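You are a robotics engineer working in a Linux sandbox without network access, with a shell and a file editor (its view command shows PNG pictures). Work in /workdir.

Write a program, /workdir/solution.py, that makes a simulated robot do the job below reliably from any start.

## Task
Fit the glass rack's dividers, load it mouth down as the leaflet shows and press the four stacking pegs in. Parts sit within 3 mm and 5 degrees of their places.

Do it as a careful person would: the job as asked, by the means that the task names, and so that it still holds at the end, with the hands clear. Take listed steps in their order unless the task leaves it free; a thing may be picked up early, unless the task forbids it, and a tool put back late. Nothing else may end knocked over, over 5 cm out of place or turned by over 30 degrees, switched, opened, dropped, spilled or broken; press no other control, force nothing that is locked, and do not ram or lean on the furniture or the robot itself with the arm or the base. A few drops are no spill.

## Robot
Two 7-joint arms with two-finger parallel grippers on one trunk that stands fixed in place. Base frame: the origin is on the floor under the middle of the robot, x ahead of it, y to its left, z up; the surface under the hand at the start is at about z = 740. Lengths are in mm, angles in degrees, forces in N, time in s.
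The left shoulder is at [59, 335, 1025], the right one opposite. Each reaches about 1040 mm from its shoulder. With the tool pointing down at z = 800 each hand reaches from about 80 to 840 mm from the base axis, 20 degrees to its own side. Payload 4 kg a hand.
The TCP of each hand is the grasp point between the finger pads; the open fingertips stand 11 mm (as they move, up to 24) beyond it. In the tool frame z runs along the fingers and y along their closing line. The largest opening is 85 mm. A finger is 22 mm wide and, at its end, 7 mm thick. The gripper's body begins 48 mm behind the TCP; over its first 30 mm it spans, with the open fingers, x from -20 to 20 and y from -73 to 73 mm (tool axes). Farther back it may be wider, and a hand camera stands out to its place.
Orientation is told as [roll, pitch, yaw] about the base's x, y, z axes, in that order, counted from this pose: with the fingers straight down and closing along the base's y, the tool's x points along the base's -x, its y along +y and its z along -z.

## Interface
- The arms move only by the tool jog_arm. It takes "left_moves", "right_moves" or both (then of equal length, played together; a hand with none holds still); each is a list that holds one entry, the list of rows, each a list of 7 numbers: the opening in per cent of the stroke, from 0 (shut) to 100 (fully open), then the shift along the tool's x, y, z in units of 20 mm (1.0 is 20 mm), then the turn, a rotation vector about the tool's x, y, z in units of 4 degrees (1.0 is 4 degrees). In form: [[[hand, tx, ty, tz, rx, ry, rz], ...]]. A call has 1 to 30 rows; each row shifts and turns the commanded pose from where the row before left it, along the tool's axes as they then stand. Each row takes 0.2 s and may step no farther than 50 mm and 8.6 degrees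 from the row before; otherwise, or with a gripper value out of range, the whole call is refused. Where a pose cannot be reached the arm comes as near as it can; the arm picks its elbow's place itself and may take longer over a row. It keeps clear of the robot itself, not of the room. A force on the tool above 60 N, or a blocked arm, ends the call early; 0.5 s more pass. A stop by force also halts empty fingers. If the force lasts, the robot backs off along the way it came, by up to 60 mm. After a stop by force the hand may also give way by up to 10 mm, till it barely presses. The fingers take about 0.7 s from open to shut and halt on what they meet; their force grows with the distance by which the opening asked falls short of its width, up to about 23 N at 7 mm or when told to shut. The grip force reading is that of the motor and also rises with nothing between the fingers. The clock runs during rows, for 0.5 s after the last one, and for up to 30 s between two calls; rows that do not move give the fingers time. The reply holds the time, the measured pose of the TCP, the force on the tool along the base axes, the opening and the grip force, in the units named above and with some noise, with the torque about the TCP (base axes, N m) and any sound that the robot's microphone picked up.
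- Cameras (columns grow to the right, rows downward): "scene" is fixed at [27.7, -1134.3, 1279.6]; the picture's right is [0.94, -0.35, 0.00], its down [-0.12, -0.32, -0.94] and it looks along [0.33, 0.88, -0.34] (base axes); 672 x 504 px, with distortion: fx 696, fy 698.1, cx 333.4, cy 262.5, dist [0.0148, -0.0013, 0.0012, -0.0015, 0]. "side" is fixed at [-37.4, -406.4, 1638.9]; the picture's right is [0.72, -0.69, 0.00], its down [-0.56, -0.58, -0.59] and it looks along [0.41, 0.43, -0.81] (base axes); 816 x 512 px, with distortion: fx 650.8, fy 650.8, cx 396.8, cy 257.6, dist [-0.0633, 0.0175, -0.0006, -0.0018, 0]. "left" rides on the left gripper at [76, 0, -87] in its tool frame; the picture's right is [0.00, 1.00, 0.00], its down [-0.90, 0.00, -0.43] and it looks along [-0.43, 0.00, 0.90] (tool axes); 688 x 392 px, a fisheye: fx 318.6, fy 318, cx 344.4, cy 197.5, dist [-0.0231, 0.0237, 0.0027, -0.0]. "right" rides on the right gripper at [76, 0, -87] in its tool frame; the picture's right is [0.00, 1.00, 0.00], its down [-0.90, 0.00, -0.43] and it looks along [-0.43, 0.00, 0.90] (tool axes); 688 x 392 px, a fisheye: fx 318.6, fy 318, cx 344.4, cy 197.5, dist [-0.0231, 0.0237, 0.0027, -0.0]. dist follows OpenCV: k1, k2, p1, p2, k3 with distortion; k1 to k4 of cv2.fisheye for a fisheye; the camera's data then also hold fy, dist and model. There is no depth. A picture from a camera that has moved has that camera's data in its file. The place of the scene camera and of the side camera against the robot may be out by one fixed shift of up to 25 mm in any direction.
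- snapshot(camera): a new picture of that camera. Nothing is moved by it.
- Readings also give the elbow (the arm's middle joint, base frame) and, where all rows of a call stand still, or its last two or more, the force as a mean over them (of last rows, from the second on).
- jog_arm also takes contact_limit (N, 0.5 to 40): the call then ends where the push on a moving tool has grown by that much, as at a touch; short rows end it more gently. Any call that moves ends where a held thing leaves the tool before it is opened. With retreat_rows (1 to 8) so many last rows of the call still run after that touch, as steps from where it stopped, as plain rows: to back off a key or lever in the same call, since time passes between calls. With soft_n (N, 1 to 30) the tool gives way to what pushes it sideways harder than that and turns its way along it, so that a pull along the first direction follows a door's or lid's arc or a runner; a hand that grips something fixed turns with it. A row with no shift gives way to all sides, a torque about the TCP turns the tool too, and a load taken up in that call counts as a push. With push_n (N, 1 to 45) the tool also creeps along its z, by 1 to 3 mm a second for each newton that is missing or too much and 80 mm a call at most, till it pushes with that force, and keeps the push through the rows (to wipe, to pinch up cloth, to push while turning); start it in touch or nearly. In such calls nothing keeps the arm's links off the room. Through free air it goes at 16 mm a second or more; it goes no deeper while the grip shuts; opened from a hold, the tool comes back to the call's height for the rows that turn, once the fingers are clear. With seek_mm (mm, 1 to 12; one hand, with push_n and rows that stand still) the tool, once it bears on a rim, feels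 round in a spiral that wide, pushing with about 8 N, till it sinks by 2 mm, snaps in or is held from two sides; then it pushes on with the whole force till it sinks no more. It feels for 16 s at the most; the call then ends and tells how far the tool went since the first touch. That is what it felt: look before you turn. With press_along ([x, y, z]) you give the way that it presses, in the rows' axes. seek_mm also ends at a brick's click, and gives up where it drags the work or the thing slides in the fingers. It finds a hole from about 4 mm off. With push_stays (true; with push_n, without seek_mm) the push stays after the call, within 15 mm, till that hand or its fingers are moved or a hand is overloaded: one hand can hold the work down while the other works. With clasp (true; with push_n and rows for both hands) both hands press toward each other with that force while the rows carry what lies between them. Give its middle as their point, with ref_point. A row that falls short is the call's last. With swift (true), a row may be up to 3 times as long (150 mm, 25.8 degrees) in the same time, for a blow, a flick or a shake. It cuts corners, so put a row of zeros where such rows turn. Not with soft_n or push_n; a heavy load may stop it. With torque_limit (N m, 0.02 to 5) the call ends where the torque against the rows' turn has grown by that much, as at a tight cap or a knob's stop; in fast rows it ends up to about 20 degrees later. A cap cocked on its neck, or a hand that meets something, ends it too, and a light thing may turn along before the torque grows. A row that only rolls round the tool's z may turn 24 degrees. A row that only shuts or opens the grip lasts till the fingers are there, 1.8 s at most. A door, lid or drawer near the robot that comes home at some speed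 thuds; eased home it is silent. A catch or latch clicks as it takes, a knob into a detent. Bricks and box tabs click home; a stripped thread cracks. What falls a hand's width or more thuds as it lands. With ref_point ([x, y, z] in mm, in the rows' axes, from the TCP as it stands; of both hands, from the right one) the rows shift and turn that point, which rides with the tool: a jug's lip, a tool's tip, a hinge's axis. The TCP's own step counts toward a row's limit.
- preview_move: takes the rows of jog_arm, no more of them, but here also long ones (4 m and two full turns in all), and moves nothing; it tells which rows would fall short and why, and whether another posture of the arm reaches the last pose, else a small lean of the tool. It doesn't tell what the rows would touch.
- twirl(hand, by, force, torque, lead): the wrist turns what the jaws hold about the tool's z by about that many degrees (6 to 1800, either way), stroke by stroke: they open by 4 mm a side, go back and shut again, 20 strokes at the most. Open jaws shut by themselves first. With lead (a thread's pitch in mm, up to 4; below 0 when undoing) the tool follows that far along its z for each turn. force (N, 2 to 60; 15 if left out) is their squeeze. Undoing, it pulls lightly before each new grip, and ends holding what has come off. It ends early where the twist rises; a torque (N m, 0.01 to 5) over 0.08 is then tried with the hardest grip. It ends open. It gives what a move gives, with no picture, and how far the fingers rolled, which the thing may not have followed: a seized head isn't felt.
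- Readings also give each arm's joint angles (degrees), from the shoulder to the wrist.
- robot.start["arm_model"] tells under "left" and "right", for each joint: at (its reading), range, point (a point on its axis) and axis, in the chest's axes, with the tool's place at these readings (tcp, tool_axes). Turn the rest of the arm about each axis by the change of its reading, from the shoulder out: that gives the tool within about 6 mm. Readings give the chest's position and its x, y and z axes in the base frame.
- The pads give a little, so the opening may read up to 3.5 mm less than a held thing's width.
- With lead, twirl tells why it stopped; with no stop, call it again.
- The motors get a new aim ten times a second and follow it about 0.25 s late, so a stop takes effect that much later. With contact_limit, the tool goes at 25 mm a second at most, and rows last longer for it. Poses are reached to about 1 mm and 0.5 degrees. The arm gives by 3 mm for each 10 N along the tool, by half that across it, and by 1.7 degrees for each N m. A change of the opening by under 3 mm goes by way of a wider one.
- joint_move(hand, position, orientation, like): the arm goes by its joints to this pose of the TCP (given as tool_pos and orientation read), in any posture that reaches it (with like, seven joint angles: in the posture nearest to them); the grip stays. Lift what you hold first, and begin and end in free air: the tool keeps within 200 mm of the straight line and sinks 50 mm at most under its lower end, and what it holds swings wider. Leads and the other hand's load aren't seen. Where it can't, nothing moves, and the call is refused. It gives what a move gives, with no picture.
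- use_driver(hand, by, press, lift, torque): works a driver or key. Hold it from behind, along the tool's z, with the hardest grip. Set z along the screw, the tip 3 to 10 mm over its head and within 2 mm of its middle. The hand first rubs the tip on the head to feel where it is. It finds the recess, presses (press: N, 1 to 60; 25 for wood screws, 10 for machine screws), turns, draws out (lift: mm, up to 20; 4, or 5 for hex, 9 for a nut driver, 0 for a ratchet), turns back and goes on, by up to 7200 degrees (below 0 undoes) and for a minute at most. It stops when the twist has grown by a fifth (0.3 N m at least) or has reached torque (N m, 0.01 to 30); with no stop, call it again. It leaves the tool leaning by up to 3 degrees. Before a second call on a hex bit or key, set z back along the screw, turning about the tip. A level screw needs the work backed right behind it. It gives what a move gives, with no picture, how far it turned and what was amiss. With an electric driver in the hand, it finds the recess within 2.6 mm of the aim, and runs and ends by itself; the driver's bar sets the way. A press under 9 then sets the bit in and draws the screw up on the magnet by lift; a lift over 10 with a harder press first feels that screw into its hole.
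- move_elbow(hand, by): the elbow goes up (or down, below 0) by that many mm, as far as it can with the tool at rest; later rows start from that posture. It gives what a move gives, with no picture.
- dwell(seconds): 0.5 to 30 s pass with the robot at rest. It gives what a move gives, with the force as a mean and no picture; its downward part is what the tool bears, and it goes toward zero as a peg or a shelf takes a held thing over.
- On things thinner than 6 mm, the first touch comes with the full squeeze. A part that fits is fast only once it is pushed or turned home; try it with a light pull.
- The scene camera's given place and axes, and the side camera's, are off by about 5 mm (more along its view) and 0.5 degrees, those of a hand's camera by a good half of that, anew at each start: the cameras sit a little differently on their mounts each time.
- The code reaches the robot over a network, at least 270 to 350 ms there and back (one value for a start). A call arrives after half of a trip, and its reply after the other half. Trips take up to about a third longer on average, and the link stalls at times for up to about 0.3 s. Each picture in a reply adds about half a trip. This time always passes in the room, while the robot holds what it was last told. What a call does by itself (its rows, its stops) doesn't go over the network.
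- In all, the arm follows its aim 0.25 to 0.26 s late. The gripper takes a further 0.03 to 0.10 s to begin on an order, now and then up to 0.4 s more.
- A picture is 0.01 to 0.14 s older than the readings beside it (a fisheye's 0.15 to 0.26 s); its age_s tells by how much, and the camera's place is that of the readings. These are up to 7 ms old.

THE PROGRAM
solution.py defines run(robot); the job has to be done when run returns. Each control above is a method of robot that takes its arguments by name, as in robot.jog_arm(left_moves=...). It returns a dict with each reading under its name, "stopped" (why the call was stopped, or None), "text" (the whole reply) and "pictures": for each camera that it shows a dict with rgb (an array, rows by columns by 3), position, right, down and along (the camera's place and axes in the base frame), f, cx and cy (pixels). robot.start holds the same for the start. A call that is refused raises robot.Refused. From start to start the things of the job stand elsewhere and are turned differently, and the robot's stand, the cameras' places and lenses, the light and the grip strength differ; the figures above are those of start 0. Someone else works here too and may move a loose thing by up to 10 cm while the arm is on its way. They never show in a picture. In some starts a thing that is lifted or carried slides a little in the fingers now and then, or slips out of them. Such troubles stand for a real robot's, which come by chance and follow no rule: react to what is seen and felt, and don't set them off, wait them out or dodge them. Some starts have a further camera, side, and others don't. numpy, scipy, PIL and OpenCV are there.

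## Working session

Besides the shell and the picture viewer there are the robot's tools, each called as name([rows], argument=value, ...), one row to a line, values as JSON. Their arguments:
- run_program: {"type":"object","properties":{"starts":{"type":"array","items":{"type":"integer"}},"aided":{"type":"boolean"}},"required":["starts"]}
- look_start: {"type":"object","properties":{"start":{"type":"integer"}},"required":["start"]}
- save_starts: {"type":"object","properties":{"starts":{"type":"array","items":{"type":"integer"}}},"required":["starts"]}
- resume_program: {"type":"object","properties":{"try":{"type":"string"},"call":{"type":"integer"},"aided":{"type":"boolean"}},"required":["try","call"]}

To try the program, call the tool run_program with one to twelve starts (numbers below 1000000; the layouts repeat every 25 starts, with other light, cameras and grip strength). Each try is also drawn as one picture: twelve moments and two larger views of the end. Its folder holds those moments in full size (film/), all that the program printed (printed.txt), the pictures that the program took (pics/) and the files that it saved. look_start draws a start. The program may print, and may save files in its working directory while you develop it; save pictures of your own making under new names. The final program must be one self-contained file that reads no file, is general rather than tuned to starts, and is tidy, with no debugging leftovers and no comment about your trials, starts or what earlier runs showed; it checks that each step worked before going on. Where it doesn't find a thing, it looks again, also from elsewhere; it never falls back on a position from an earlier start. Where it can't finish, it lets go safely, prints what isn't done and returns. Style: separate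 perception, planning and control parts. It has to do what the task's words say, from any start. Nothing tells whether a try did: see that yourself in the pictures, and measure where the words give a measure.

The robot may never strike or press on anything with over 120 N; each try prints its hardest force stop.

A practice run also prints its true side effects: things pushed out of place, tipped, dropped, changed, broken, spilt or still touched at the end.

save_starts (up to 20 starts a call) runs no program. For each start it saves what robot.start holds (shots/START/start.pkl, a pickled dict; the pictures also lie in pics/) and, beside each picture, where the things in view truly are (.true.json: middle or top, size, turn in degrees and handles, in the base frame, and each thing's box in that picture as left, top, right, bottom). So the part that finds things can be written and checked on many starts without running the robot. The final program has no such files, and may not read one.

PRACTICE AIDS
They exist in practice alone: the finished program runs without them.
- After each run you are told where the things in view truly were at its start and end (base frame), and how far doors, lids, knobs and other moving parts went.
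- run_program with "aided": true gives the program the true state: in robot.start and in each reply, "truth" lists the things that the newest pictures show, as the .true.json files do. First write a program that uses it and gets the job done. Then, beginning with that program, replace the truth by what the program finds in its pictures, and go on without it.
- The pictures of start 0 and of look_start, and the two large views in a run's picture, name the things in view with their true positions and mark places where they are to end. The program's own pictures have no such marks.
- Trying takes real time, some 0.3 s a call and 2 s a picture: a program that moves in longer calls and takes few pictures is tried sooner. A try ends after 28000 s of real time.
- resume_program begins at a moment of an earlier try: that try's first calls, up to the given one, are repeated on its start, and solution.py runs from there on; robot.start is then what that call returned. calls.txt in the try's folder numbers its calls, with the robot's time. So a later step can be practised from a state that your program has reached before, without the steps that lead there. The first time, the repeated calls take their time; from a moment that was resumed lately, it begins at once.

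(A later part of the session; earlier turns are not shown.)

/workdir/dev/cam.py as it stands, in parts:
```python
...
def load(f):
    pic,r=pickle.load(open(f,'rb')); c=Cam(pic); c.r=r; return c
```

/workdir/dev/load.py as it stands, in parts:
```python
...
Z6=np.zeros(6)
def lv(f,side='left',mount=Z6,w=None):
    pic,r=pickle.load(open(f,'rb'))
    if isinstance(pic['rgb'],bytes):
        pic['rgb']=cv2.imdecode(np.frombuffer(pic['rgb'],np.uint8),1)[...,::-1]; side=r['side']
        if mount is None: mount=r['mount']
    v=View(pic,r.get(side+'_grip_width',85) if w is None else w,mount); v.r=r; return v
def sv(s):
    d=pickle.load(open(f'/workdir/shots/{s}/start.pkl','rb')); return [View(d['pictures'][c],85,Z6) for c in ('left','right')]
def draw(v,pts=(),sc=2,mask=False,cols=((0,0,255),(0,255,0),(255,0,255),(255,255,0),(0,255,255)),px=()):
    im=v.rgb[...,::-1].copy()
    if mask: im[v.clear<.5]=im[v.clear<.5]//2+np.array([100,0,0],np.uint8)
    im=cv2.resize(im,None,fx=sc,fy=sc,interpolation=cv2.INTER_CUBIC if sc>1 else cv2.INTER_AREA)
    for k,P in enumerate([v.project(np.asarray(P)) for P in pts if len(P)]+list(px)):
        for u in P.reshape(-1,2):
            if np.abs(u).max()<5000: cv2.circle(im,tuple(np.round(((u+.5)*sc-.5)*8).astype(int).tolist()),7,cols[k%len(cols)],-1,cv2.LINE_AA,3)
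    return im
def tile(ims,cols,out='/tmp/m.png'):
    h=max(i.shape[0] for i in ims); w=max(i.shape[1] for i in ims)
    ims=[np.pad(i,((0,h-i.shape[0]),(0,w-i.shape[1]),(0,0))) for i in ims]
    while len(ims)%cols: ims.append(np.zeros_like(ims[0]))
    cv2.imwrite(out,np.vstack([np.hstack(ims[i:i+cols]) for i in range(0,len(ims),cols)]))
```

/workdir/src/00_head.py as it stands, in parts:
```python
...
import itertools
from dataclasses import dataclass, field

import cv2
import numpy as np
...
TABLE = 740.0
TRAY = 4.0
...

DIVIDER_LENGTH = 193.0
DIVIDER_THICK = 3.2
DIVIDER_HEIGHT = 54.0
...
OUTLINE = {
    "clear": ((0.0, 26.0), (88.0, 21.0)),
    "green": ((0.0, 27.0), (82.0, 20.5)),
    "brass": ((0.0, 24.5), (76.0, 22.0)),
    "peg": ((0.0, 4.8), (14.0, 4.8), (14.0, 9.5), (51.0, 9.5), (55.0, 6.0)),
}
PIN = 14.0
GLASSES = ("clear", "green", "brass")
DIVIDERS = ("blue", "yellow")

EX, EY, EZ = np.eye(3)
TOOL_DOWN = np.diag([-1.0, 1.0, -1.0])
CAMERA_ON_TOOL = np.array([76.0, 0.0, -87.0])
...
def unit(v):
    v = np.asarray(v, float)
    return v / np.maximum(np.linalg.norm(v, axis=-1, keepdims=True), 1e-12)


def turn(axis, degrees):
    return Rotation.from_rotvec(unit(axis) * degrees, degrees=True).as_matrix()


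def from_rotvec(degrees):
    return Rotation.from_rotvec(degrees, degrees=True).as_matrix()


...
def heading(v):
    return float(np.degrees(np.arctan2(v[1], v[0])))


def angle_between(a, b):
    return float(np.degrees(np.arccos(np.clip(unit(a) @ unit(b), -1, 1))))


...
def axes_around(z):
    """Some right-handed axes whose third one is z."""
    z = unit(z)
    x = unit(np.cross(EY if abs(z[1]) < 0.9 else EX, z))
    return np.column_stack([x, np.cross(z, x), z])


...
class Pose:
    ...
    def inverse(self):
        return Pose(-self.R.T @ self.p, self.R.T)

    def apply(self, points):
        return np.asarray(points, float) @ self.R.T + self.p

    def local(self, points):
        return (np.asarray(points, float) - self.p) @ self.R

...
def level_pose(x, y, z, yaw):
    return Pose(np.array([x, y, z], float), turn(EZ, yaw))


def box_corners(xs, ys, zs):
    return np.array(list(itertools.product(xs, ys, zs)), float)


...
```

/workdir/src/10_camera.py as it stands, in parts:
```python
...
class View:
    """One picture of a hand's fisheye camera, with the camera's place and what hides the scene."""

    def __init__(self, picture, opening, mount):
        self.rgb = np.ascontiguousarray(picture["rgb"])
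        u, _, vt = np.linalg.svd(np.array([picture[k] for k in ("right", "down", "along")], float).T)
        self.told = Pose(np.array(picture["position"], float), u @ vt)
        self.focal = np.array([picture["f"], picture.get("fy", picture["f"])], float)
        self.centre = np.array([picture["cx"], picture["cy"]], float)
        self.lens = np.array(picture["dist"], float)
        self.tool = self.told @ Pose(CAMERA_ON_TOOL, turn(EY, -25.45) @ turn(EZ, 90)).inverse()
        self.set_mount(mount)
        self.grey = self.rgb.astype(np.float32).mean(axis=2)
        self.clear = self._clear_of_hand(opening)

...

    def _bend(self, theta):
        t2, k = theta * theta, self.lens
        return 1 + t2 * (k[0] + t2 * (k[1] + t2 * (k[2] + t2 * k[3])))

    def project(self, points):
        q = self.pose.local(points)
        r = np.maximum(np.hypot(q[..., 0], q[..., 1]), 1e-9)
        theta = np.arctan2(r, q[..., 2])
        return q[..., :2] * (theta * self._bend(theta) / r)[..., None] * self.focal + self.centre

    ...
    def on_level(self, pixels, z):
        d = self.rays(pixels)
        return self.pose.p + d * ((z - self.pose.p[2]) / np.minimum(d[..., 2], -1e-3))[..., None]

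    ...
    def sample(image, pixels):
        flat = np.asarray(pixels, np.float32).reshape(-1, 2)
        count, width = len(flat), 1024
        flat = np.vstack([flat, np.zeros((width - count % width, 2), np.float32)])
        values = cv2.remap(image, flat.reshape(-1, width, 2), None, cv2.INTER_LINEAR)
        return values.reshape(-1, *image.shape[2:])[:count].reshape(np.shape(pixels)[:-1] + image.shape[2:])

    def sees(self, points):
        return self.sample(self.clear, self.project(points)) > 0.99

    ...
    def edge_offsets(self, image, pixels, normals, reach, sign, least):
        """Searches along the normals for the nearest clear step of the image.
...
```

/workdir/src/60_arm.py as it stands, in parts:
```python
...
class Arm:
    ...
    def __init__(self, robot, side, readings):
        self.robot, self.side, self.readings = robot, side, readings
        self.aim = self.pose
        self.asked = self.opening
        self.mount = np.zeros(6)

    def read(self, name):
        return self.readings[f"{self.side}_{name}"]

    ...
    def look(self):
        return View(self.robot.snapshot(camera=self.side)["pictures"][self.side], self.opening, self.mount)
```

```bash
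cd /workdir && cat > /tmp/a.py <<'EOF'
exec(open('/workdir/dev/load.py').read())
import glob
print([os.path.basename(f) for f in sorted(glob.glob('/workdir/runs/006_start1/*.pkl'))])
L=lambda n,side='left': lv('/workdir/runs/005_start1/%s.pkl'%n,side)
vs=[L('d0_d'),L('d2_e'),L('g1_c','right'),L('g4_d','right'),L('g2_d','right'),L('end','right'),lv('/workdir/runs/006_start1/p_c.pkl'),lv('/workdir/runs/006_start1/p_e.pkl')]
tile([draw(v,sc=1) for v in vs],2)
EOF
python3 /tmp/a.py
```

```text
['p_a.pkl', 'p_b.pkl', 'p_c.pkl', 'p_d.pkl', 'p_e.pkl', 'p_f.pkl', 'p_g.pkl']
```

View /tmp/m.png

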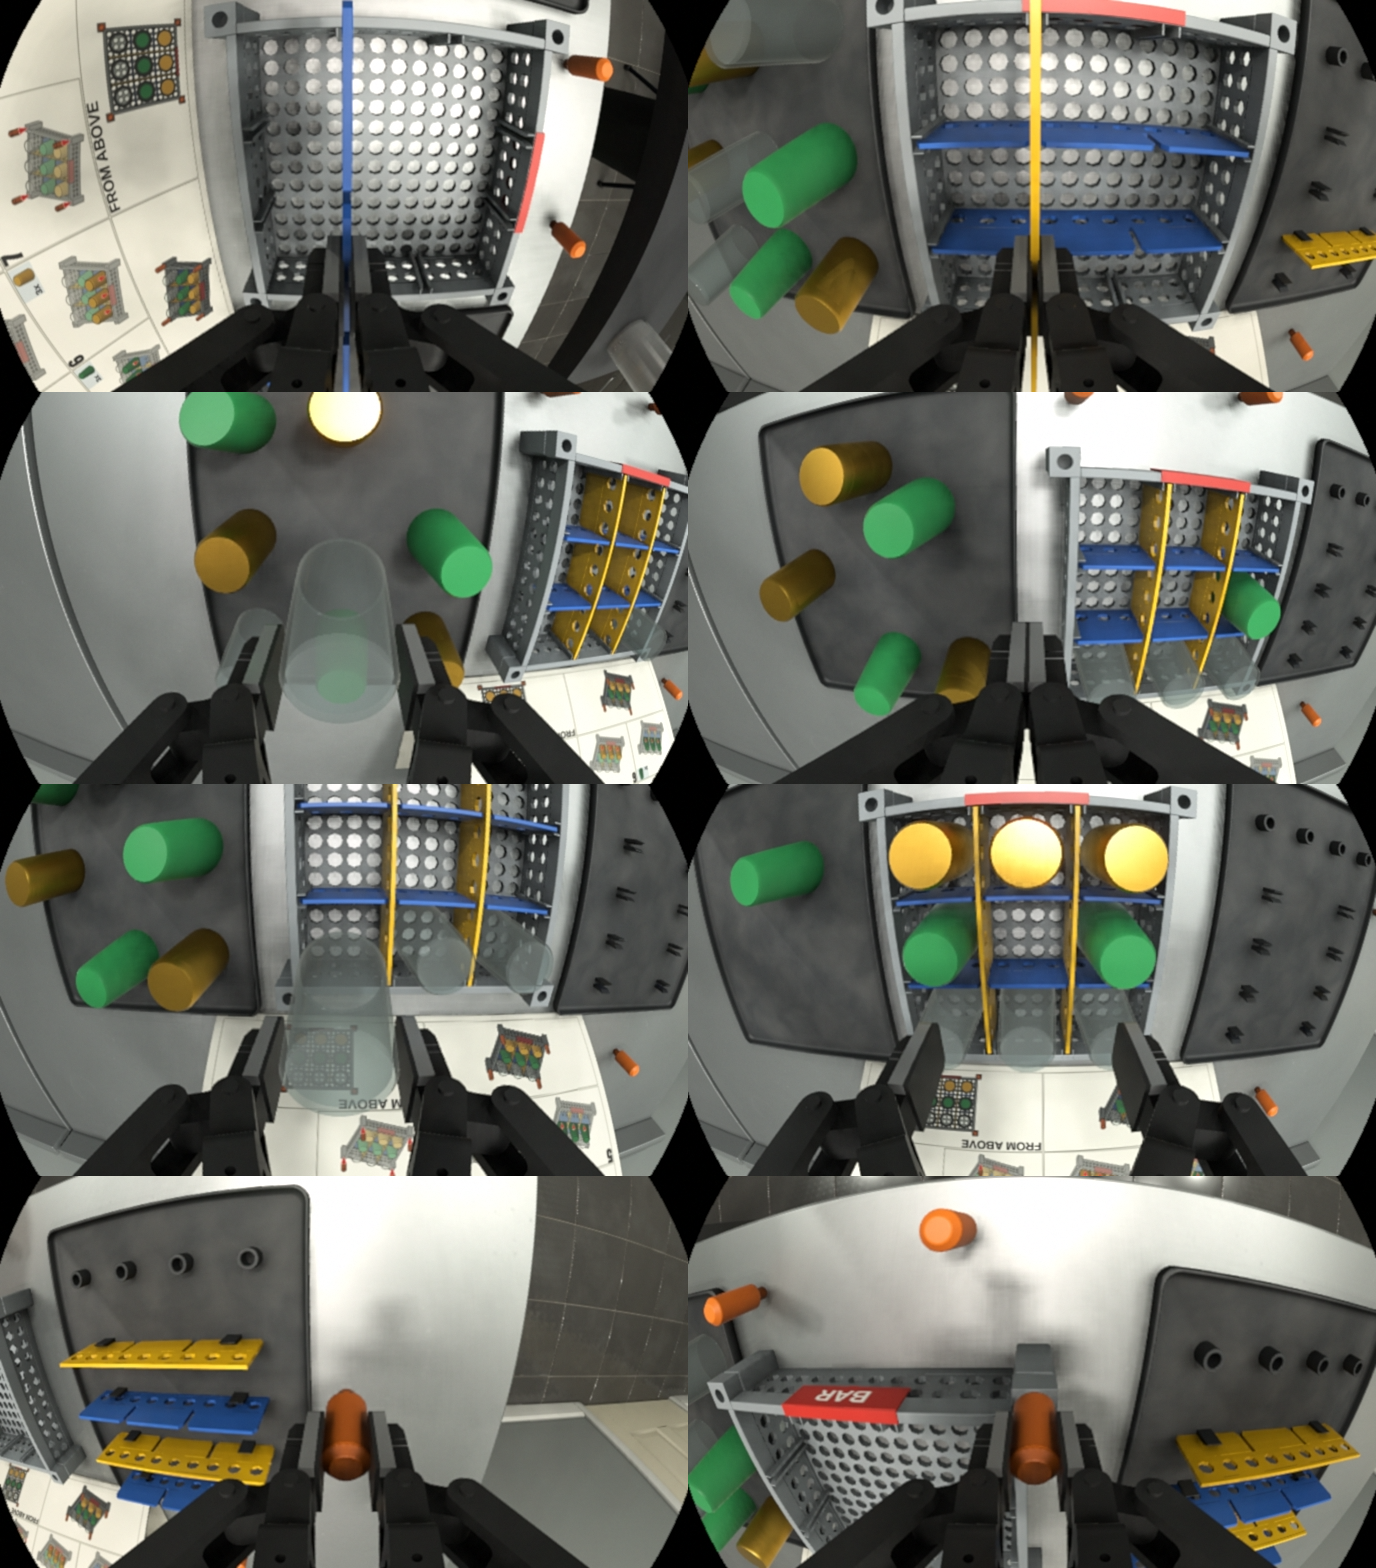

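```bash
cd /workdir && python3 - <<'EOF'
s=open('src/00_head.py').read()
s=s.replace("from dataclasses import dataclass, field\n","from dataclasses import dataclass\nfrom functools import cached_property\n")
s=s.replace('''def box_corners(''','''@dataclass(eq=False)
class Part:
    """A divider, glass or peg. Its frame: the origin at its lower end, z up as it is to sit, x along a divider."""
    kind: str
    pose: Pose
    fit: float = 0.0

    @property
    def axis(self):
        return self.pose.R[:, 2]

    @property
    def height(self):
        return height_of(self.kind)

    @property
    def middle(self):
        return self.pose.apply([0, 0, self.height / 2])

    @property
    def tilt(self):
        return angle_between(self.axis, EZ)

    def solids(self):
        """The corners of its convex pieces."""
        if self.kind in DIVIDERS:
            return [self.pose.apply(box_corners((-DIVIDER_HALF, DIVIDER_HALF), (-DIVIDER_THICK / 2, DIVIDER_THICK / 2),
                                                (0, DIVIDER_HEIGHT)))]
        rings = [circle(20) * r + h * EZ for h, r in OUTLINE[self.kind]]
        pieces = (rings[:2], rings[2:]) if self.kind == "peg" else (rings,)
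        return [self.pose.apply(np.vstack(piece)) for piece in pieces]


def height_of(kind):
    return DIVIDER_HEIGHT if kind in DIVIDERS else OUTLINE[kind][-1][0]


def radius_of(kind, height):
    return np.interp(height, *zip(*OUTLINE[kind]))


def circle(count):
    angles = np.arange(count) * 2 * np.pi / count
    return np.column_stack([np.cos(angles), np.sin(angles), 0 * angles])


def box_corners(''')
s=s.replace("DIVIDER_LENGTH = 193.0","DIVIDER_HALF = 96.5")
s=s.replace('''DIVIDERS = ("blue", "yellow")
''','''DIVIDERS = ("blue", "yellow")
HUES = {"peg": (10, 28), "brass": (36, 60), "yellow": (36, 60), "green": (125, 155), "blue": (210, 232)}
''')
open('src/00_head.py','w').write(s)

s=open('src/10_camera.py').read()
s=s.replace("def __init__(self, picture, opening, mount):","def __init__(self, picture, tool, opening, mount):")
s=s.replace("""        self.tool = self.told @ Pose(CAMERA_ON_TOOL, turn(EY, -25.45) @ turn(EZ, 90)).inverse()
""","""        self.tool = tool
        self._tints = {}
""")
s=s.replace('''    def _bend(self''','''    @cached_property
    def colour(self):
        """The picture without its colour cast; most of what it shows is grey."""
        rgb = self.rgb.astype(np.float32)
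        plain = rgb[(self.clear > 0) & (rgb.min(axis=2) > 30) & (rgb.max(axis=2) < 245)][::7]
        plain = plain[np.ptp(plain, axis=1) < 0.3 * plain.max(axis=1)]
        return rgb / np.median(plain / plain.mean(axis=1, keepdims=True), axis=0)

    def tint(self, kind):
        """Two images of a kind's colour: how surely each pixel has it, from 0 to 1, and how much of it."""
        if HUES[kind] not in self._tints:
            low, high = HUES[kind]
            hue = cv2.cvtColor(self.colour / 255, cv2.COLOR_RGB2HSV)[..., 0]
            chroma = np.ptp(self.colour, axis=2) / (self.colour.max(axis=2) + 25)
            sure = np.clip(1 + np.minimum(hue - low, high - hue) / 6, 0, 1) * np.clip((chroma - 0.1) / 0.2, 0, 1)
            weights = np.cos(np.radians((low + high) / 2 - np.array([0, 120, 240]))).astype(np.float32)
            self._tints[HUES[kind]] = sure.astype(np.float32), self.colour @ weights
        return self._tints[HUES[kind]]

    @cached_property
    def grain(self):
        """The way that edges run at each pixel, as a doubled angle's cosine and sine, faint edges included."""
        smooth = cv2.GaussianBlur(self.colour, (0, 0), 1.0)
        gx, gy = (cv2.Sobel(smooth, cv2.CV_32F, *axis, scale=0.125) for axis in ((1, 0), (0, 1)))
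        xx, yy, xy = (gx * gx).mean(axis=2), (gy * gy).mean(axis=2), (gx * gy).mean(axis=2)
        return np.dstack([xx - yy, 2 * xy]) * (self.clear / (xx + yy + 1.5))[..., None]

    def _bend(self''')
open('src/10_camera.py','w').write(s)
s=open('src/60_arm.py').read()
s=s.replace('["pictures"][self.side], self.opening','["pictures"][self.side], self.pose, self.opening')
open('src/60_arm.py','w').write(s)

s=open('dev/load.py').read()
s=s.replace("v=View(pic,r.get","v=View(pic,rp(r,side),r.get")
s=s.replace("View(d['pictures'][c],85,Z6)","View(d['pictures'][c],rp(d,c),85,Z6)")
s=s.replace("def lv(","""def rp(r,side): return Pose(np.array(r[side+'_tool_pos'],float),Rotation.from_euler('xyz',r[side+'_orientation'],degrees=True).as_matrix()@TOOL_DOWN)
CAL=pickle.load(open('/workdir/dev/cal007.pkl','rb'))
def v7(s,i): return lv(f'/workdir/runs/007_start{s}/v{i:03d}.pkl',mount=CAL[s,'left' if 2<=i<=10 else 'right'])
def lv(""")
s+='''
def pe(v,part):
    p,t,o,rim,vis=part_edges(part,v.pose.p); return p[vis]
def crop(v,im,sc,P,m=25):
    u=v.project(np.asarray(P).reshape(-1,3)); a=np.maximum(u.min(0)-m,0); b=u.max(0)+m
    return im[int(a[1]*sc):int(b[1]*sc),int(a[0]*sc):int(b[0]*sc)]
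'''
open('dev/load.py','w').write(s)
EOF
cat > src/30_parts.py <<'EOF'


# ---- Dividers, glasses and pegs

def round_edges(kind, bases, axes, eye, count):
    """The edges of a round part in many poses, as seen from the eye.

    Gives points, tangents, the way out, whether each lies on the outline and whether it can be seen.
    """
    outline = np.array(OUTLINE[kind])
    axes = np.broadcast_to(axes, bases.shape)[:, None]
    to_eye = eye - bases[:, None]
    eye_h = np.sum(to_eye * axes, axis=2, keepdims=True)
    eye_r = np.maximum(np.linalg.norm(to_eye - eye_h * axes, axis=2, keepdims=True), 1e-6)
    front = (to_eye - eye_h * axes) / eye_r
    side = np.cross(axes, front)
    faces = [(0.0, -1.0)] + [unit([dh, -dr]) for dh, dr in np.diff(outline, axis=0)] + [(0.0, 1.0)]
    pieces = []

    def add(h, r, cos, sin, tangent, out, on_outline, seen):
        shape = np.broadcast_shapes(np.shape(h), cos.shape, eye_h.shape)[:2]
        share = (PIN - h) / np.maximum(eye_h - h, 1e-6)
        crossing = np.hypot(r * cos + share * (eye_r - r * cos), r * sin * (1 - share))
        behind_head = (kind == "peg") & (h < PIN) & (eye_h > PIN) & (crossing < outline[:, 1].max() + 0.7)
        vectors = bases[:, None] + h * axes + r * (cos * front + sin * side), tangent, out
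        pieces.append([np.broadcast_to(v, (*shape, 3)) for v in vectors]
                      + [np.broadcast_to(flag, (*shape, 1))[..., 0] for flag in (on_outline, seen & ~behind_head)])

    for k, (h, r) in enumerate(outline):
        if r < outline[:, 1].max() and k + 1 < len(outline) and outline[k + 1, 0] == h:
            continue
        cos, sin = circle(max(12, round(count * r / 25))).T[:2, None, :, None]
        below, above = (n[0] * (eye_r * cos - r) + n[1] * (eye_h - h) > 0 for n in faces[k:k + 2])
        normal = np.add(faces[k], faces[k + 1])
        add(h, r, cos, sin, cos * side - sin * front, normal[0] * (cos * front + sin * side) + normal[1] * axes,
            below ^ above, below | above if k == len(outline) - 1 and kind in GLASSES else below ^ above)
    for (h0, r0), (h1, r1) in zip(outline, outline[1:]):
        if h1 - h0 > 8:
            slope = (r1 - r0) / (h1 - h0)
            h = np.linspace(h0 + 2, h1 - 2, max(3, round(count * (h1 - h0) / 160)))[None, :, None]
            graze = (r0 + slope * (eye_h - h0)) / eye_r
            cos = np.clip(graze, -1, 1)
            for sin in (np.sqrt(1 - cos * cos), -np.sqrt(1 - cos * cos)):
                out = cos * front + sin * side
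                add(h, r0 + slope * (h - h0), cos, sin, axes + slope * out, out, True, np.abs(graze) < 0.97)
    return [np.concatenate(column, axis=1) for column in zip(*pieces)]


def divider_edges(pose, eye):
    """Like round_edges, for one divider."""
    half = np.array([DIVIDER_HALF, DIVIDER_THICK / 2, DIVIDER_HEIGHT / 2])
    eye = pose.local(eye) - half * EZ
    runs = (np.linspace(-88, 88, 36), np.array([-0.4, 0.0, 0.4] * 2), np.linspace(-17, 24, 12))
    rows = []
    for along, run in enumerate(runs):
        for signs in itertools.product((-1, 1), repeat=2):
            normals = np.delete(np.eye(3), along, axis=0) * np.array(signs)[:, None]
            out = normals.sum(axis=0)
            first, second = normals @ (eye - out * half) > 0
            shown = first != second and (along != 1 or out[2] > 0)
            rows += [(out * half + s * np.eye(3)[along] + half * EZ, np.eye(3)[along], out, shown) for s in run]
    points, tangents, out, shown = (np.array(column) for column in zip(*rows))
    return pose.apply(points), tangents @ pose.R.T, out @ pose.R.T, shown, shown


def part_edges(part, eye):
    if part.kind in DIVIDERS:
        return divider_edges(part.pose, eye)
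    return [a[0] for a in round_edges(part.kind, part.pose.p[None], part.axis, eye, 90 if part.kind == "peg" else 56)]


def part_matches(view, part, reach, hidden):
    """A part's edge points found in a view: points, pixels, normals; and how many were sought."""
    points, tangents, out, on_outline, seen = part_edges(part, view.pose.p)
    sought = seen & view.sees(points) & (on_outline | (part.kind == "clear"))
    if hidden is not None:
        sought &= view.sample(hidden, view.project(points)) == 0
    points = points[sought]
    pixels, normals = view.normals(points, tangents[sought], out[sought])
    if part.kind == "clear":
        offset, found = view.edge_offsets(view.grey, pixels, normals, reach, 0, 2.0)
        doubled = np.column_stack([normals[:, 0] ** 2 - normals[:, 1] ** 2, 2 * normals[:, 0] * normals[:, 1]])
        found &= np.sum(view.sample(view.grain, pixels + offset[:, None] * normals) * doubled, axis=1) > 0.15
    else:
        sure, amount = view.tint(part.kind)
        image, least = (sure, 0.15) if reach > 3 else (amount, 6.0)
        offset, found = view.edge_offsets(image, pixels, normals, reach, -1, least)
        found &= view.sample(sure, pixels + (offset[:, None] - 1.5) * normals) > 0.3
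    return points[found], (pixels + offset[:, None] * normals)[found], normals[found], len(points)


def fit_part(views, part, spread, frame=None, hidden=None, reaches=(10, 6, 4, 2.5, 2)):
    """Lays a part's edges on those of the views. Its fit becomes the share of them that lie right.

    spread tells how far it may shift (mm) and turn (degrees) from its pose, along and about the frame's axes.
    """
    frame = frame or Pose(part.middle, np.eye(3))
    hidden = hidden or [None] * len(views)
    stiffness = np.diag(0.6 / np.square(np.maximum(spread, 1e-3)))
    inside, state = frame.inverse() @ part.pose, np.zeros(6)

    def placed():
        return frame @ Pose(state[:3], from_rotvec(state[3:])) @ inside

    for reach in reaches:
        pose = placed()
        matches = [part_matches(view, Part(part.kind, pose), reach, h) for view, h in zip(views, hidden)]
        if sum(len(m[0]) for m in matches) < 8:
            return Part(part.kind, pose)
        for _ in range(4):
            moved, errors, slopes = placed() @ pose.inverse(), [], []
            for view, (points, pixels, normals, _) in zip(views, matches):
                points = moved.apply(points)
                probes = view.project(points + np.vstack([np.zeros(3), 0.1 * frame.R.T])[:, None])
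                across = np.sum((probes - pixels) * normals, axis=2)
                pull = (across[1:] - across[0]).T / 0.1
                errors.append(across[0])
                slopes.append(np.hstack([pull, np.radians(np.cross(frame.local(points) - state[:3], pull))]))
            errors, slopes = np.concatenate(errors), np.vstack(slopes)
            weighted = slopes.T / (1 + (errors / (reach / 3.5)) ** 2) / 3
            state = state - np.linalg.solve(weighted @ slopes + stiffness, weighted @ errors + stiffness @ state)
    return Part(part.kind, placed(), np.sum(np.abs(errors) < 1.0) / max(sum(m[3] for m in matches), 40))
EOF
cat > /tmp/a.py <<'EOF'
exec(open('/workdir/dev/load.py').read())
s=11
rk=CAL[s,'rack'][0]
vs=[v7(s,i) for i in (11,16,17)]
ims=[]
parts=[]
for (k,x,y) in (('clear',447,-193),('clear',546,-278),('clear',645,-363),('green',547,-195),('green',445,-359),('green',646,-280),('brass',647,-197),('brass',446,-276),('brass',545,-361)):
    t=time.time()
    best=max((fit_part(vs,Part(k,level_pose(x-43+dx,y+15+dy,744,0)),[20,20,2,0,0,0]) for dx in (-4,4) for dy in (-4,4)),key=lambda p:p.fit)
    print(k,best.pose.p,round(best.fit,2),round(time.time()-t,2)); parts.append(best)
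tile([draw(v,[np.vstack([pe(v,p) for p in parts])],sc=2)[:, 200:1150] for v in vs[1:]],2)
EOF
python3 /tmp/a.py; cat shots/11/pics/*left*.true.json | python3 -c "
import json,sys
for t in json.load(sys.stdin): print(t)" | cut -c1-170 | head -20
```

```text
clear [ 408.76 -181.58  742.48] 0.14 0.21
clear [ 507.13 -268.37  743.38] 0.15 0.07
clear [ 605.45 -352.11  741.11] 0.18 0.07
green [ 500. -184.  744.] 0.0 0.11
green [ 398. -348.  744.] 0.0 0.01
green [ 614.89 -282.17  743.37] 0.11 0.07
brass [ 600. -186.  744.] 0.0 0.11
brass [ 399. -265.  744.] 0.0 0.01
brass [ 513.6  -346.23  743.99] 0.03 0.05
time_s
things
```

View /tmp/m.png

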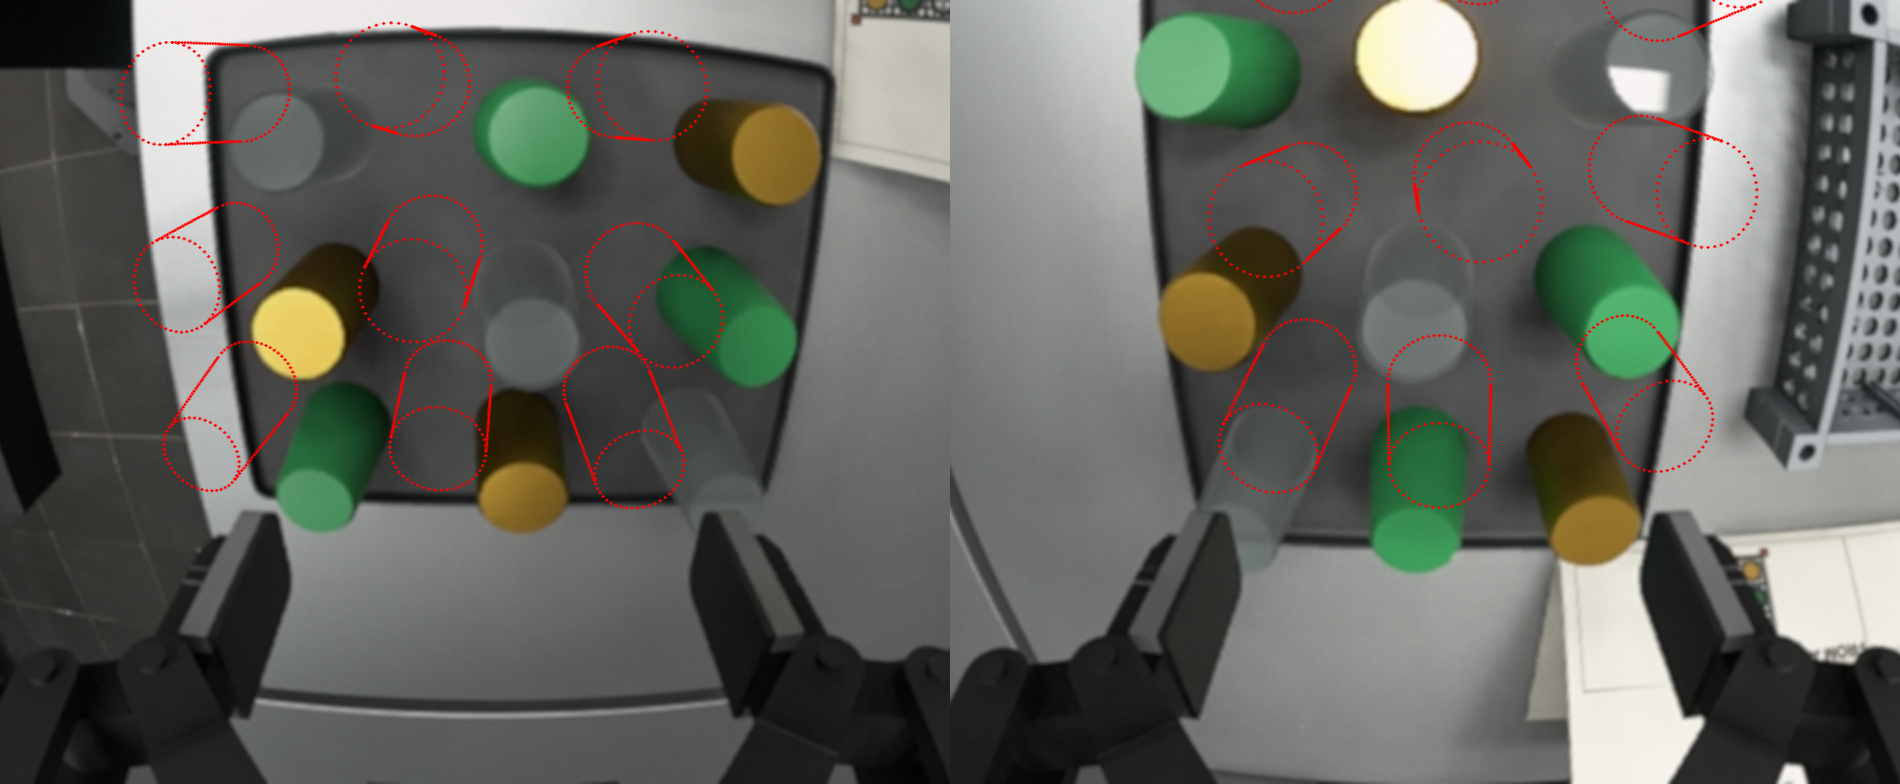

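```bash
cd /workdir && cat >> src/30_parts.py <<'EOF'


def colour_share(views, kind, points):
    """For each row of points, the share of those in view that show the kind's colour (or a glint)."""
    shown = seen = 0
    for view in views:
        pixels = view.project(points)
        clear = view.sample(view.clear, pixels) > 0.99
        glint = view.sample(view.rgb, pixels).min(axis=-1) > 235 if kind == "brass" else 0
        shown = shown + np.sum(np.maximum(view.sample(view.tint(kind)[0], pixels), 0.5 * glint) * clear, axis=-1)
        seen = seen + clear.sum(axis=-1)
    return shown / np.maximum(seen, points.shape[-2] / 2)


def core_points(kind, bases, axes):
    return bases[:, None] + np.linspace(0.35, 0.85, 4)[:, None] * height_of(kind) * axes[:, None]


def outline_scores(views, kind, bases, axes):
    """How well the edges of the views run along those of a round part, for each of many poses."""
    total, count = np.zeros(len(bases)), np.zeros(len(bases))
    for view in views:
        grain = cv2.GaussianBlur(view.grain, (0, 0), 1.6)
        rows = np.flatnonzero(view.sees(bases + axes * height_of(kind) / 2))
        for chunk in np.array_split(rows, 1 + len(rows) // 4000) if len(rows) else ():
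            points, tangents, _, _, seen = round_edges(kind, bases[chunk], axes[chunk], view.pose.p, 18)
            pixels = view.project(points)
            u, v = np.moveaxis(unit(view.project(points + tangents) - pixels), -1, 0)
            along = view.sample(grain, pixels)
            total[chunk] += np.sum(seen * (along[..., 0] * (v * v - u * u) - along[..., 1] * 2 * u * v), axis=1)
            count[chunk] += seen.sum(axis=1)
    return total / (count + 25)


def round_guesses(views, kind, middles, axes, most):
    """The likeliest poses of a round part among all pairs of these middles and axes."""
    if kind != "clear":
        middles = middles[colour_share(views, kind, middles[:, None]) > 0.45]
    middles, axes = np.repeat(middles, len(axes), axis=0), np.tile(axes, (len(middles), 1))
    bases = middles - axes * height_of(kind) / 2
    if not len(bases):
        return []
    scores = outline_scores(views, kind, bases, axes)
    if kind != "clear":
        scores += 0.5 * (colour_share(views, kind, core_points(kind, bases, axes)) - 0.7)
    guesses = []
    while len(guesses) < most and scores.max() > 0.1:
        best = scores.argmax()
        guesses.append(Pose(bases[best], axes_around(axes[best])))
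        scores[(np.linalg.norm(middles - middles[best], axis=1) < 15) & (axes @ axes[best] > 0)] = 0
    return guesses


def divider_guesses(views, kind):
    """Poses of dividers on edge that would explain the long patches of their colour."""
    guesses = []
    for view in views:
        mask = cv2.morphologyEx((view.tint(kind)[0] * view.clear > 0.5).astype(np.uint8), cv2.MORPH_CLOSE,
                                np.ones((5, 5), np.uint8))
        for contour in cv2.findContours(mask, cv2.RETR_EXTERNAL, cv2.CHAIN_APPROX_NONE)[0]:
            if len(contour) < 100:
                continue
            spots = view.on_level(contour[:, 0], TABLE + TRAY + DIVIDER_HEIGHT)
            along = np.linalg.svd(spots - spots.mean(axis=0), full_matrices=False)[2][0]
            across = np.cross(EZ, along)
            across *= np.sign(across @ (spots.mean(axis=0) - view.pose.p))
            a, b = np.percentile(spots @ along, (0.5, 99.5))
            if 0.6 < (b - a) / (2 * DIVIDER_HALF) < 1.4:
                far = np.percentile(spots @ across, 80) - DIVIDER_THICK / 2
                for middle in {a + DIVIDER_HALF, b - DIVIDER_HALF}:
                    x, y, _ = middle * along + far * across
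                    guesses.append(level_pose(x, y, TABLE + TRAY, heading(along)))
    return guesses


def level_grid(centre, reach, step, z):
    x, y = np.meshgrid(*(np.arange(c - r, c + r + 0.1, step) for c, r in zip(centre, np.broadcast_to(reach, 2))))
    return np.column_stack([x.ravel(), y.ravel(), np.full(x.size, z)])


def distinct(parts):
    """Keeps the best fitting of all parts that claim the same room."""
    kept = []
    for part in sorted(parts, key=lambda p: -p.fit):
        if all(np.linalg.norm(part.middle - other.middle) > (14 if "peg" in (part.kind, other.kind) else 35)
               for other in kept):
            kept.append(part)
    return kept


def find_standing(views, kind, centre, reach):
    """The parts of a kind that stand on the table or a tray within reach of the centre."""
    if kind in DIVIDERS:
        guesses, spread = divider_guesses(views, kind), (20, 20, 2, 1, 0.3, 5)
    else:
        middles = level_grid(centre, reach, 3.0 if kind == "peg" else 4.0, TABLE + TRAY * 0.7 + height_of(kind) / 2)
        guesses, spread = round_guesses(views, kind, middles, EZ[None], 8), (10, 10, 2, 0, 0, 0)
    reaches = (5, 3, 2, 2) if kind == "clear" else (8, 5, 4, 2.5, 2)
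    return distinct(fit_part(views, Part(kind, pose), spread, Pose(pose.p, pose.R), reaches=reaches) for pose in guesses)


def find_lying(views, kind, centre, reach):
    """The round parts of a kind that lie on their side on the table or a tray."""
    middles = level_grid(centre, reach, 3.0 if kind == "peg" else 5.0, TABLE + TRAY / 2 + radius_of(kind, height_of(kind) / 2))
    guesses = round_guesses(views, kind, middles, circle(24), 6)
    return distinct(fit_part(views, Part(kind, pose), (10, 10, 3, 3, 3, 10), reaches=(8, 5, 4, 2.5, 2)) for pose in guesses)
EOF
cat > /tmp/a.py <<'EOF'
exec(open('/workdir/dev/load.py').read())
res={}
for s in (0,4,8,11,27,31,32,35):
    rk=CAL[s,'rack'][0]
    vs=[v7(s,i) for i in (11,16,17)]
    t=time.time(); out=[]
    for k in GLASSES:
        ps=find_standing(vs,k,(560,-300),(250,250)); res[s,k]=ps
        out.append(k+' '+' '.join('%.2f'%p.fit for p in ps))
    vs=[v7(s,i) for i in (2,7,8,9,10)]
    for k in ('blue','yellow','peg'):
        ps=find_standing(vs,k,(580,150),(280,480)); res[s,k]=ps
        out.append(k+' '+' '.join('%.2f'%p.fit for p in ps))
    ps=find_lying(vs,'peg',(580,150),(280,480)); res[s,'lying']=ps
    out.append('lying '+' '.join('%.2f'%p.fit for p in ps))
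    print(s,round(time.time()-t,1),' | '.join(out))
pickle.dump({k:[(p.kind,p.pose.p,p.pose.R,p.fit) for p in v] for k,v in res.items()},open('/tmp/res.pkl','wb'))
for k in GLASSES+('blue','yellow','peg'): print(k,[p.pose.p.round(1).tolist() for p in res[11,k][:4]])
for t in json.load(open('/workdir/shots/11/pics/000_left.true.json'))['things']: print(str(t)[:130])
EOF
python3 /tmp/a.py
```

```text
0 5.0 clear 0.80 0.75 0.67 0.66 0.61 0.60 0.60 0.59 | green 0.97 0.90 0.86 | brass 0.71 0.66 0.63 | blue 0.84 0.82 | yellow 0.91 0.82 0.20 0.19 0.14 0.12 | peg 0.62 0.37 0.30 | lying 0.81
4 5.4 clear 0.77 0.68 0.66 0.66 0.59 0.55 0.53 0.44 | green 0.95 0.89 0.87 | brass 0.76 0.66 0.62 | blue 0.85 0.83 0.49 | yellow 0.92 0.80 0.26 0.19 0.17 0.17 0.10 0.09 | peg 0.92 0.92 0.86 0.23 | lying 0.85 0.59
8 5.3 clear 0.72 0.68 0.65 0.55 0.53 0.49 0.49 0.44 | green 0.89 0.87 0.87 | brass 0.71 0.71 0.70 | blue 0.74 0.51 0.49 | yellow 0.69 0.56 0.46 0.25 0.13 0.11 | peg 0.71 0.70 0.68 0.66 | lying 0.31 0.29 0.29
11 5.5 clear 0.73 0.61 0.57 0.55 0.51 0.51 0.43 0.39 | green 0.84 0.84 0.74 | brass 0.70 0.66 0.64 | blue 0.84 0.77 0.50 | yellow 0.93 0.82 0.52 0.51 0.23 0.16 0.15 0.15 0.13 0.10 | peg 0.92 0.90 0.72 0.53 | lying 0.47 0.27
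27 5.4 clear 0.78 0.73 0.65 0.61 0.60 0.54 0.50 0.43 | green 0.92 0.89 0.86 | brass 0.78 0.76 0.66 | blue 0.87 0.84 | yellow 0.92 0.88 0.22 0.13 0.10 0.08 0.07 0.06 | peg 0.79 0.65 0.63 | lying 0.74 0.46 0.32
31 5.2 clear 0.73 0.69 0.63 0.60 0.56 0.56 0.55 0.47 | green 0.95 0.87 0.84 | brass 0.76 0.76 0.69 | blue 0.87 0.80 0.47 | yellow 0.88 0.85 0.23 0.14 0.13 0.08 0.07 | peg 0.93 0.92 0.85 0.73 | lying 0.39 0.37 0.34 0.31
32 4.9 clear 0.68 0.64 0.58 0.53 0.49 0.48 0.48 0.45 | green 0.89 0.85 0.78 | brass 0.69 0.66 0.66 | blue 0.82 0.81 0.46 | yellow 0.94 0.82 0.32 0.19 0.17 0.17 0.15 | peg 0.81 0.80 0.78 0.62 | lying 0.40 0.36 0.35 0.29
35 5.0 clear 0.66 0.63 0.63 0.55 0.53 0.44 0.43 0.31 | green 0.89 0.89 0.79 | brass 0.66 0.65 0.63 | blue 0.82 0.79 0.43 | yellow 0.93 0.90 0.53 0.21 0.17 0.16 0.16 0.13 0.12 0.12 | peg 0.97 0.89 0.82 0.38 | lying 0.80 0.56
clear [[454.3, -290.4, 731.4], [554.5, -291.8, 741.8], [453.6, -372.7, 742.9], [554.5, -209.6, 742.4]]
green [[555.7, -208.5, 740.8], [655.4, -293.2, 740.1], [453.2, -373.3, 740.5]]
brass [[657.2, -209.6, 739.2], [554.2, -375.4, 740.0], [454.6, -290.2, 741.5]]
blue [[687.0, 297.2, 744.2], [576.6, 298.4, 744.4], [576.1, 231.0, 744.2]]
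yellow [[631.8, 297.7, 744.6], [521.2, 299.0, 745.2], [631.5, 258.2, 744.5], [632.6, 350.9, 744.5]]
peg [[491.9, 271.4, 744.0], [818.7, 244.1, 741.0], [547.8, 343.8, 744.2], [718.4, 358.0, 743.4]]
{'name': 'glass rack', 'centre': [517.0, 15.0, 770.0], 'size': [237.0, 237.0, 61.0], 'yaw': 91.0, 'tilt': 0, 'foot_top_z': [740.0,
{'name': 'blue divider', 'centre': [686.0, 298.0, 771.0], 'size': [193.0, 3.0, 54.0], 'yaw': -91.0, 'tilt': 0, 'foot_top_z': [744.
{'name': 'yellow divider', 'centre': [631.0, 299.0, 771.0], 'size': [193.0, 3.0, 54.0], 'yaw': -91.0, 'tilt': 0, 'foot_top_z': [74
{'name': 'blue divider', 'centre': [576.0, 299.0, 771.0], 'size': [193.0, 3.0, 54.0], 'yaw': -91.0, 'tilt': 0, 'foot_top_z': [744.
{'name': 'yellow divider', 'centre': [521.0, 300.0, 771.0], 'size': [193.0, 3.0, 54.0], 'yaw': -91.0, 'tilt': 0, 'foot_top_z': [74
{'name': 'brass measure', 'centre': [656.0, -209.0, 782.0], 'size': [49.0, 48.0, 76.0], 'yaw': 89.0, 'tilt': 180, 'foot_top_z': [7
{'name': 'brass measure', 'centre': [554.0, -373.0, 782.0], 'size': [49.0, 48.0, 76.0], 'yaw': 89.0, 'tilt': 180, 'foot_top_z': [7
{'name': 'brass measure', 'centre': [455.0, -289.0, 782.0], 'size': [49.0, 48.0, 76.0], 'yaw': 89.0, 'tilt': 180, 'foot_top_z': [7
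{'name': 'green beaker', 'centre': [655.0, -292.0, 785.0], 'size': [54.0, 53.0, 82.0], 'yaw': 89.0, 'tilt': 180, 'foot_top_z': [74
{'name': 'green beaker', 'centre': [556.0, -207.0, 785.0], 'size': [54.0, 53.0, 82.0], 'yaw': 89.0, 'tilt': 180, 'foot_top_z': [74
{'name': 'green beaker', 'centre': [454.0, -372.0, 785.0], 'size': [54.0, 53.0, 82.0], 'yaw': 89.0, 'tilt': 180, 'foot_top_z': [74
{'name': 'tasting glass', 'centre': [456.0, -206.0, 788.0], 'size': [52.0, 51.0, 88.0], 'yaw': 89.0, 'tilt': 180, 'foot_top_z': [7
{'name': 'tasting glass', 'centre': [555.0, -290.0, 788.0], 'size': [52.0, 51.0, 88.0], 'yaw': 89.0, 'tilt': 180, 'foot_top_z': [7
{'name': 'tasting glass', 'centre': [654.0, -375.0, 788.0], 'size': [52.0, 51.0, 88.0], 'yaw': 89.0, 'tilt': 180, 'foot_top_z': [7
{'name': 'stacking peg', 'centre': [492.0, 272.0, 771.0], 'size': [19.0, 19.0, 55.0], 'yaw': 72.0, 'tilt': 0, 'foot_top_z': [744.0
{'name': 'stacking peg', 'centre': [718.0, 359.0, 771.0], 'size': [19.0, 19.0, 55.0], 'yaw': -89.0, 'tilt': 0, 'foot_top_z': [744.
```

```bash
cd /workdir && cat > /tmp/a.py <<'EOF'
exec(open('/workdir/dev/load.py').read())
res=pickle.load(open('/tmp/res.pkl','rb'))
def mk(t): return Part(t[0],Pose(t[1],t[2]),t[3])
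data={k:[] for k in GLASSES}
for s in (0,4,8,11,27,31,32,35):
    vs=[v7(s,i) for i in (11,16,17)]
    col=[mk(t) for k in ('green','brass') for t in res[s,k]]
    for p in col: data[p.kind].append((vs,p))
    for t in res[s,'clear']:
        p=mk(t)
        if min(np.linalg.norm((p.middle-c.middle)[:2]) for c in col)>50 and p.fit>.45: data['clear'].append((vs,p))
for k in GLASSES:
    print(k,len(data[k]))
    for it in range(4):
        A=[];b=[];fits=[]
        (_,r0),(H,r1)=OUTLINE[k]
        for vs,p in data[k]:
            q=fit_part(vs,Part(k,level_pose(*p.pose.p[:2],744,0)),(10,10,0,0,0,0),reaches=(3,3,2.5,2)); fits.append(q.fit); p.pose=q.pose
            for v in vs:
                P,U,N,n=part_matches(v,q,3,None)
                if len(P)==0: continue
                l=q.pose.local(P); rad=unit(l*[1,1,0]); f=(l[:,2]/H)[:,None]
                e0=np.sum((v.project(P)-U)*N,1)
                J=[(np.sum((v.project(P+.1*d)-U)*N,1)-e0)/.1 for d in (rad*(1-f),rad*f,EZ*f)]
                A.append(np.array(J).T); b.append(e0)
        A=np.vstack(A);b=np.concatenate(b)
        x=least_squares(lambda x:A@x+b,np.zeros(3),loss='cauchy',f_scale=.7).x
        OUTLINE[k]=((0,r0+x[0]),(H+x[2],r1+x[1])); print(np.array(OUTLINE[k]).ravel(),np.mean(fits).round(2),np.median(np.abs(A@x+b)).round(2))
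ims=[]
for k in GLASSES:
    for j in (0,1,4):
        vs,p=data[k][j]; v=vs[1]
        ims.append(crop(v,draw(v,[pe(v,p)],sc=4),4,pe(v,p),10))
tile(ims,5)
EOF
python3 /tmp/a.py
```

```text
clear 18
[ 0.   26.17 86.39 20.41] 0.6 0.56
[ 0.   26.25 86.26 19.74] 0.65 0.62
[ 0.   26.3  85.73 19.37] 0.66 0.61
[ 0.   26.3  85.08 19.15] 0.67 0.59
green 24
[ 0.   26.7  78.67 20.11] 0.77 0.24
[ 0.   26.64 78.77 20.14] 0.98 0.21
[ 0.   26.62 78.84 20.15] 0.98 0.21
[ 0.   26.61 78.86 20.14] 0.98 0.21
brass 24
[ 0.   24.21 72.87 21.32] 0.6 0.35
[ 0.   24.07 73.15 21.33] 0.85 0.28
[ 0.   24.   73.34 21.33] 0.86 0.27
[ 0.   23.96 73.46 21.33] 0.87 0.28
```

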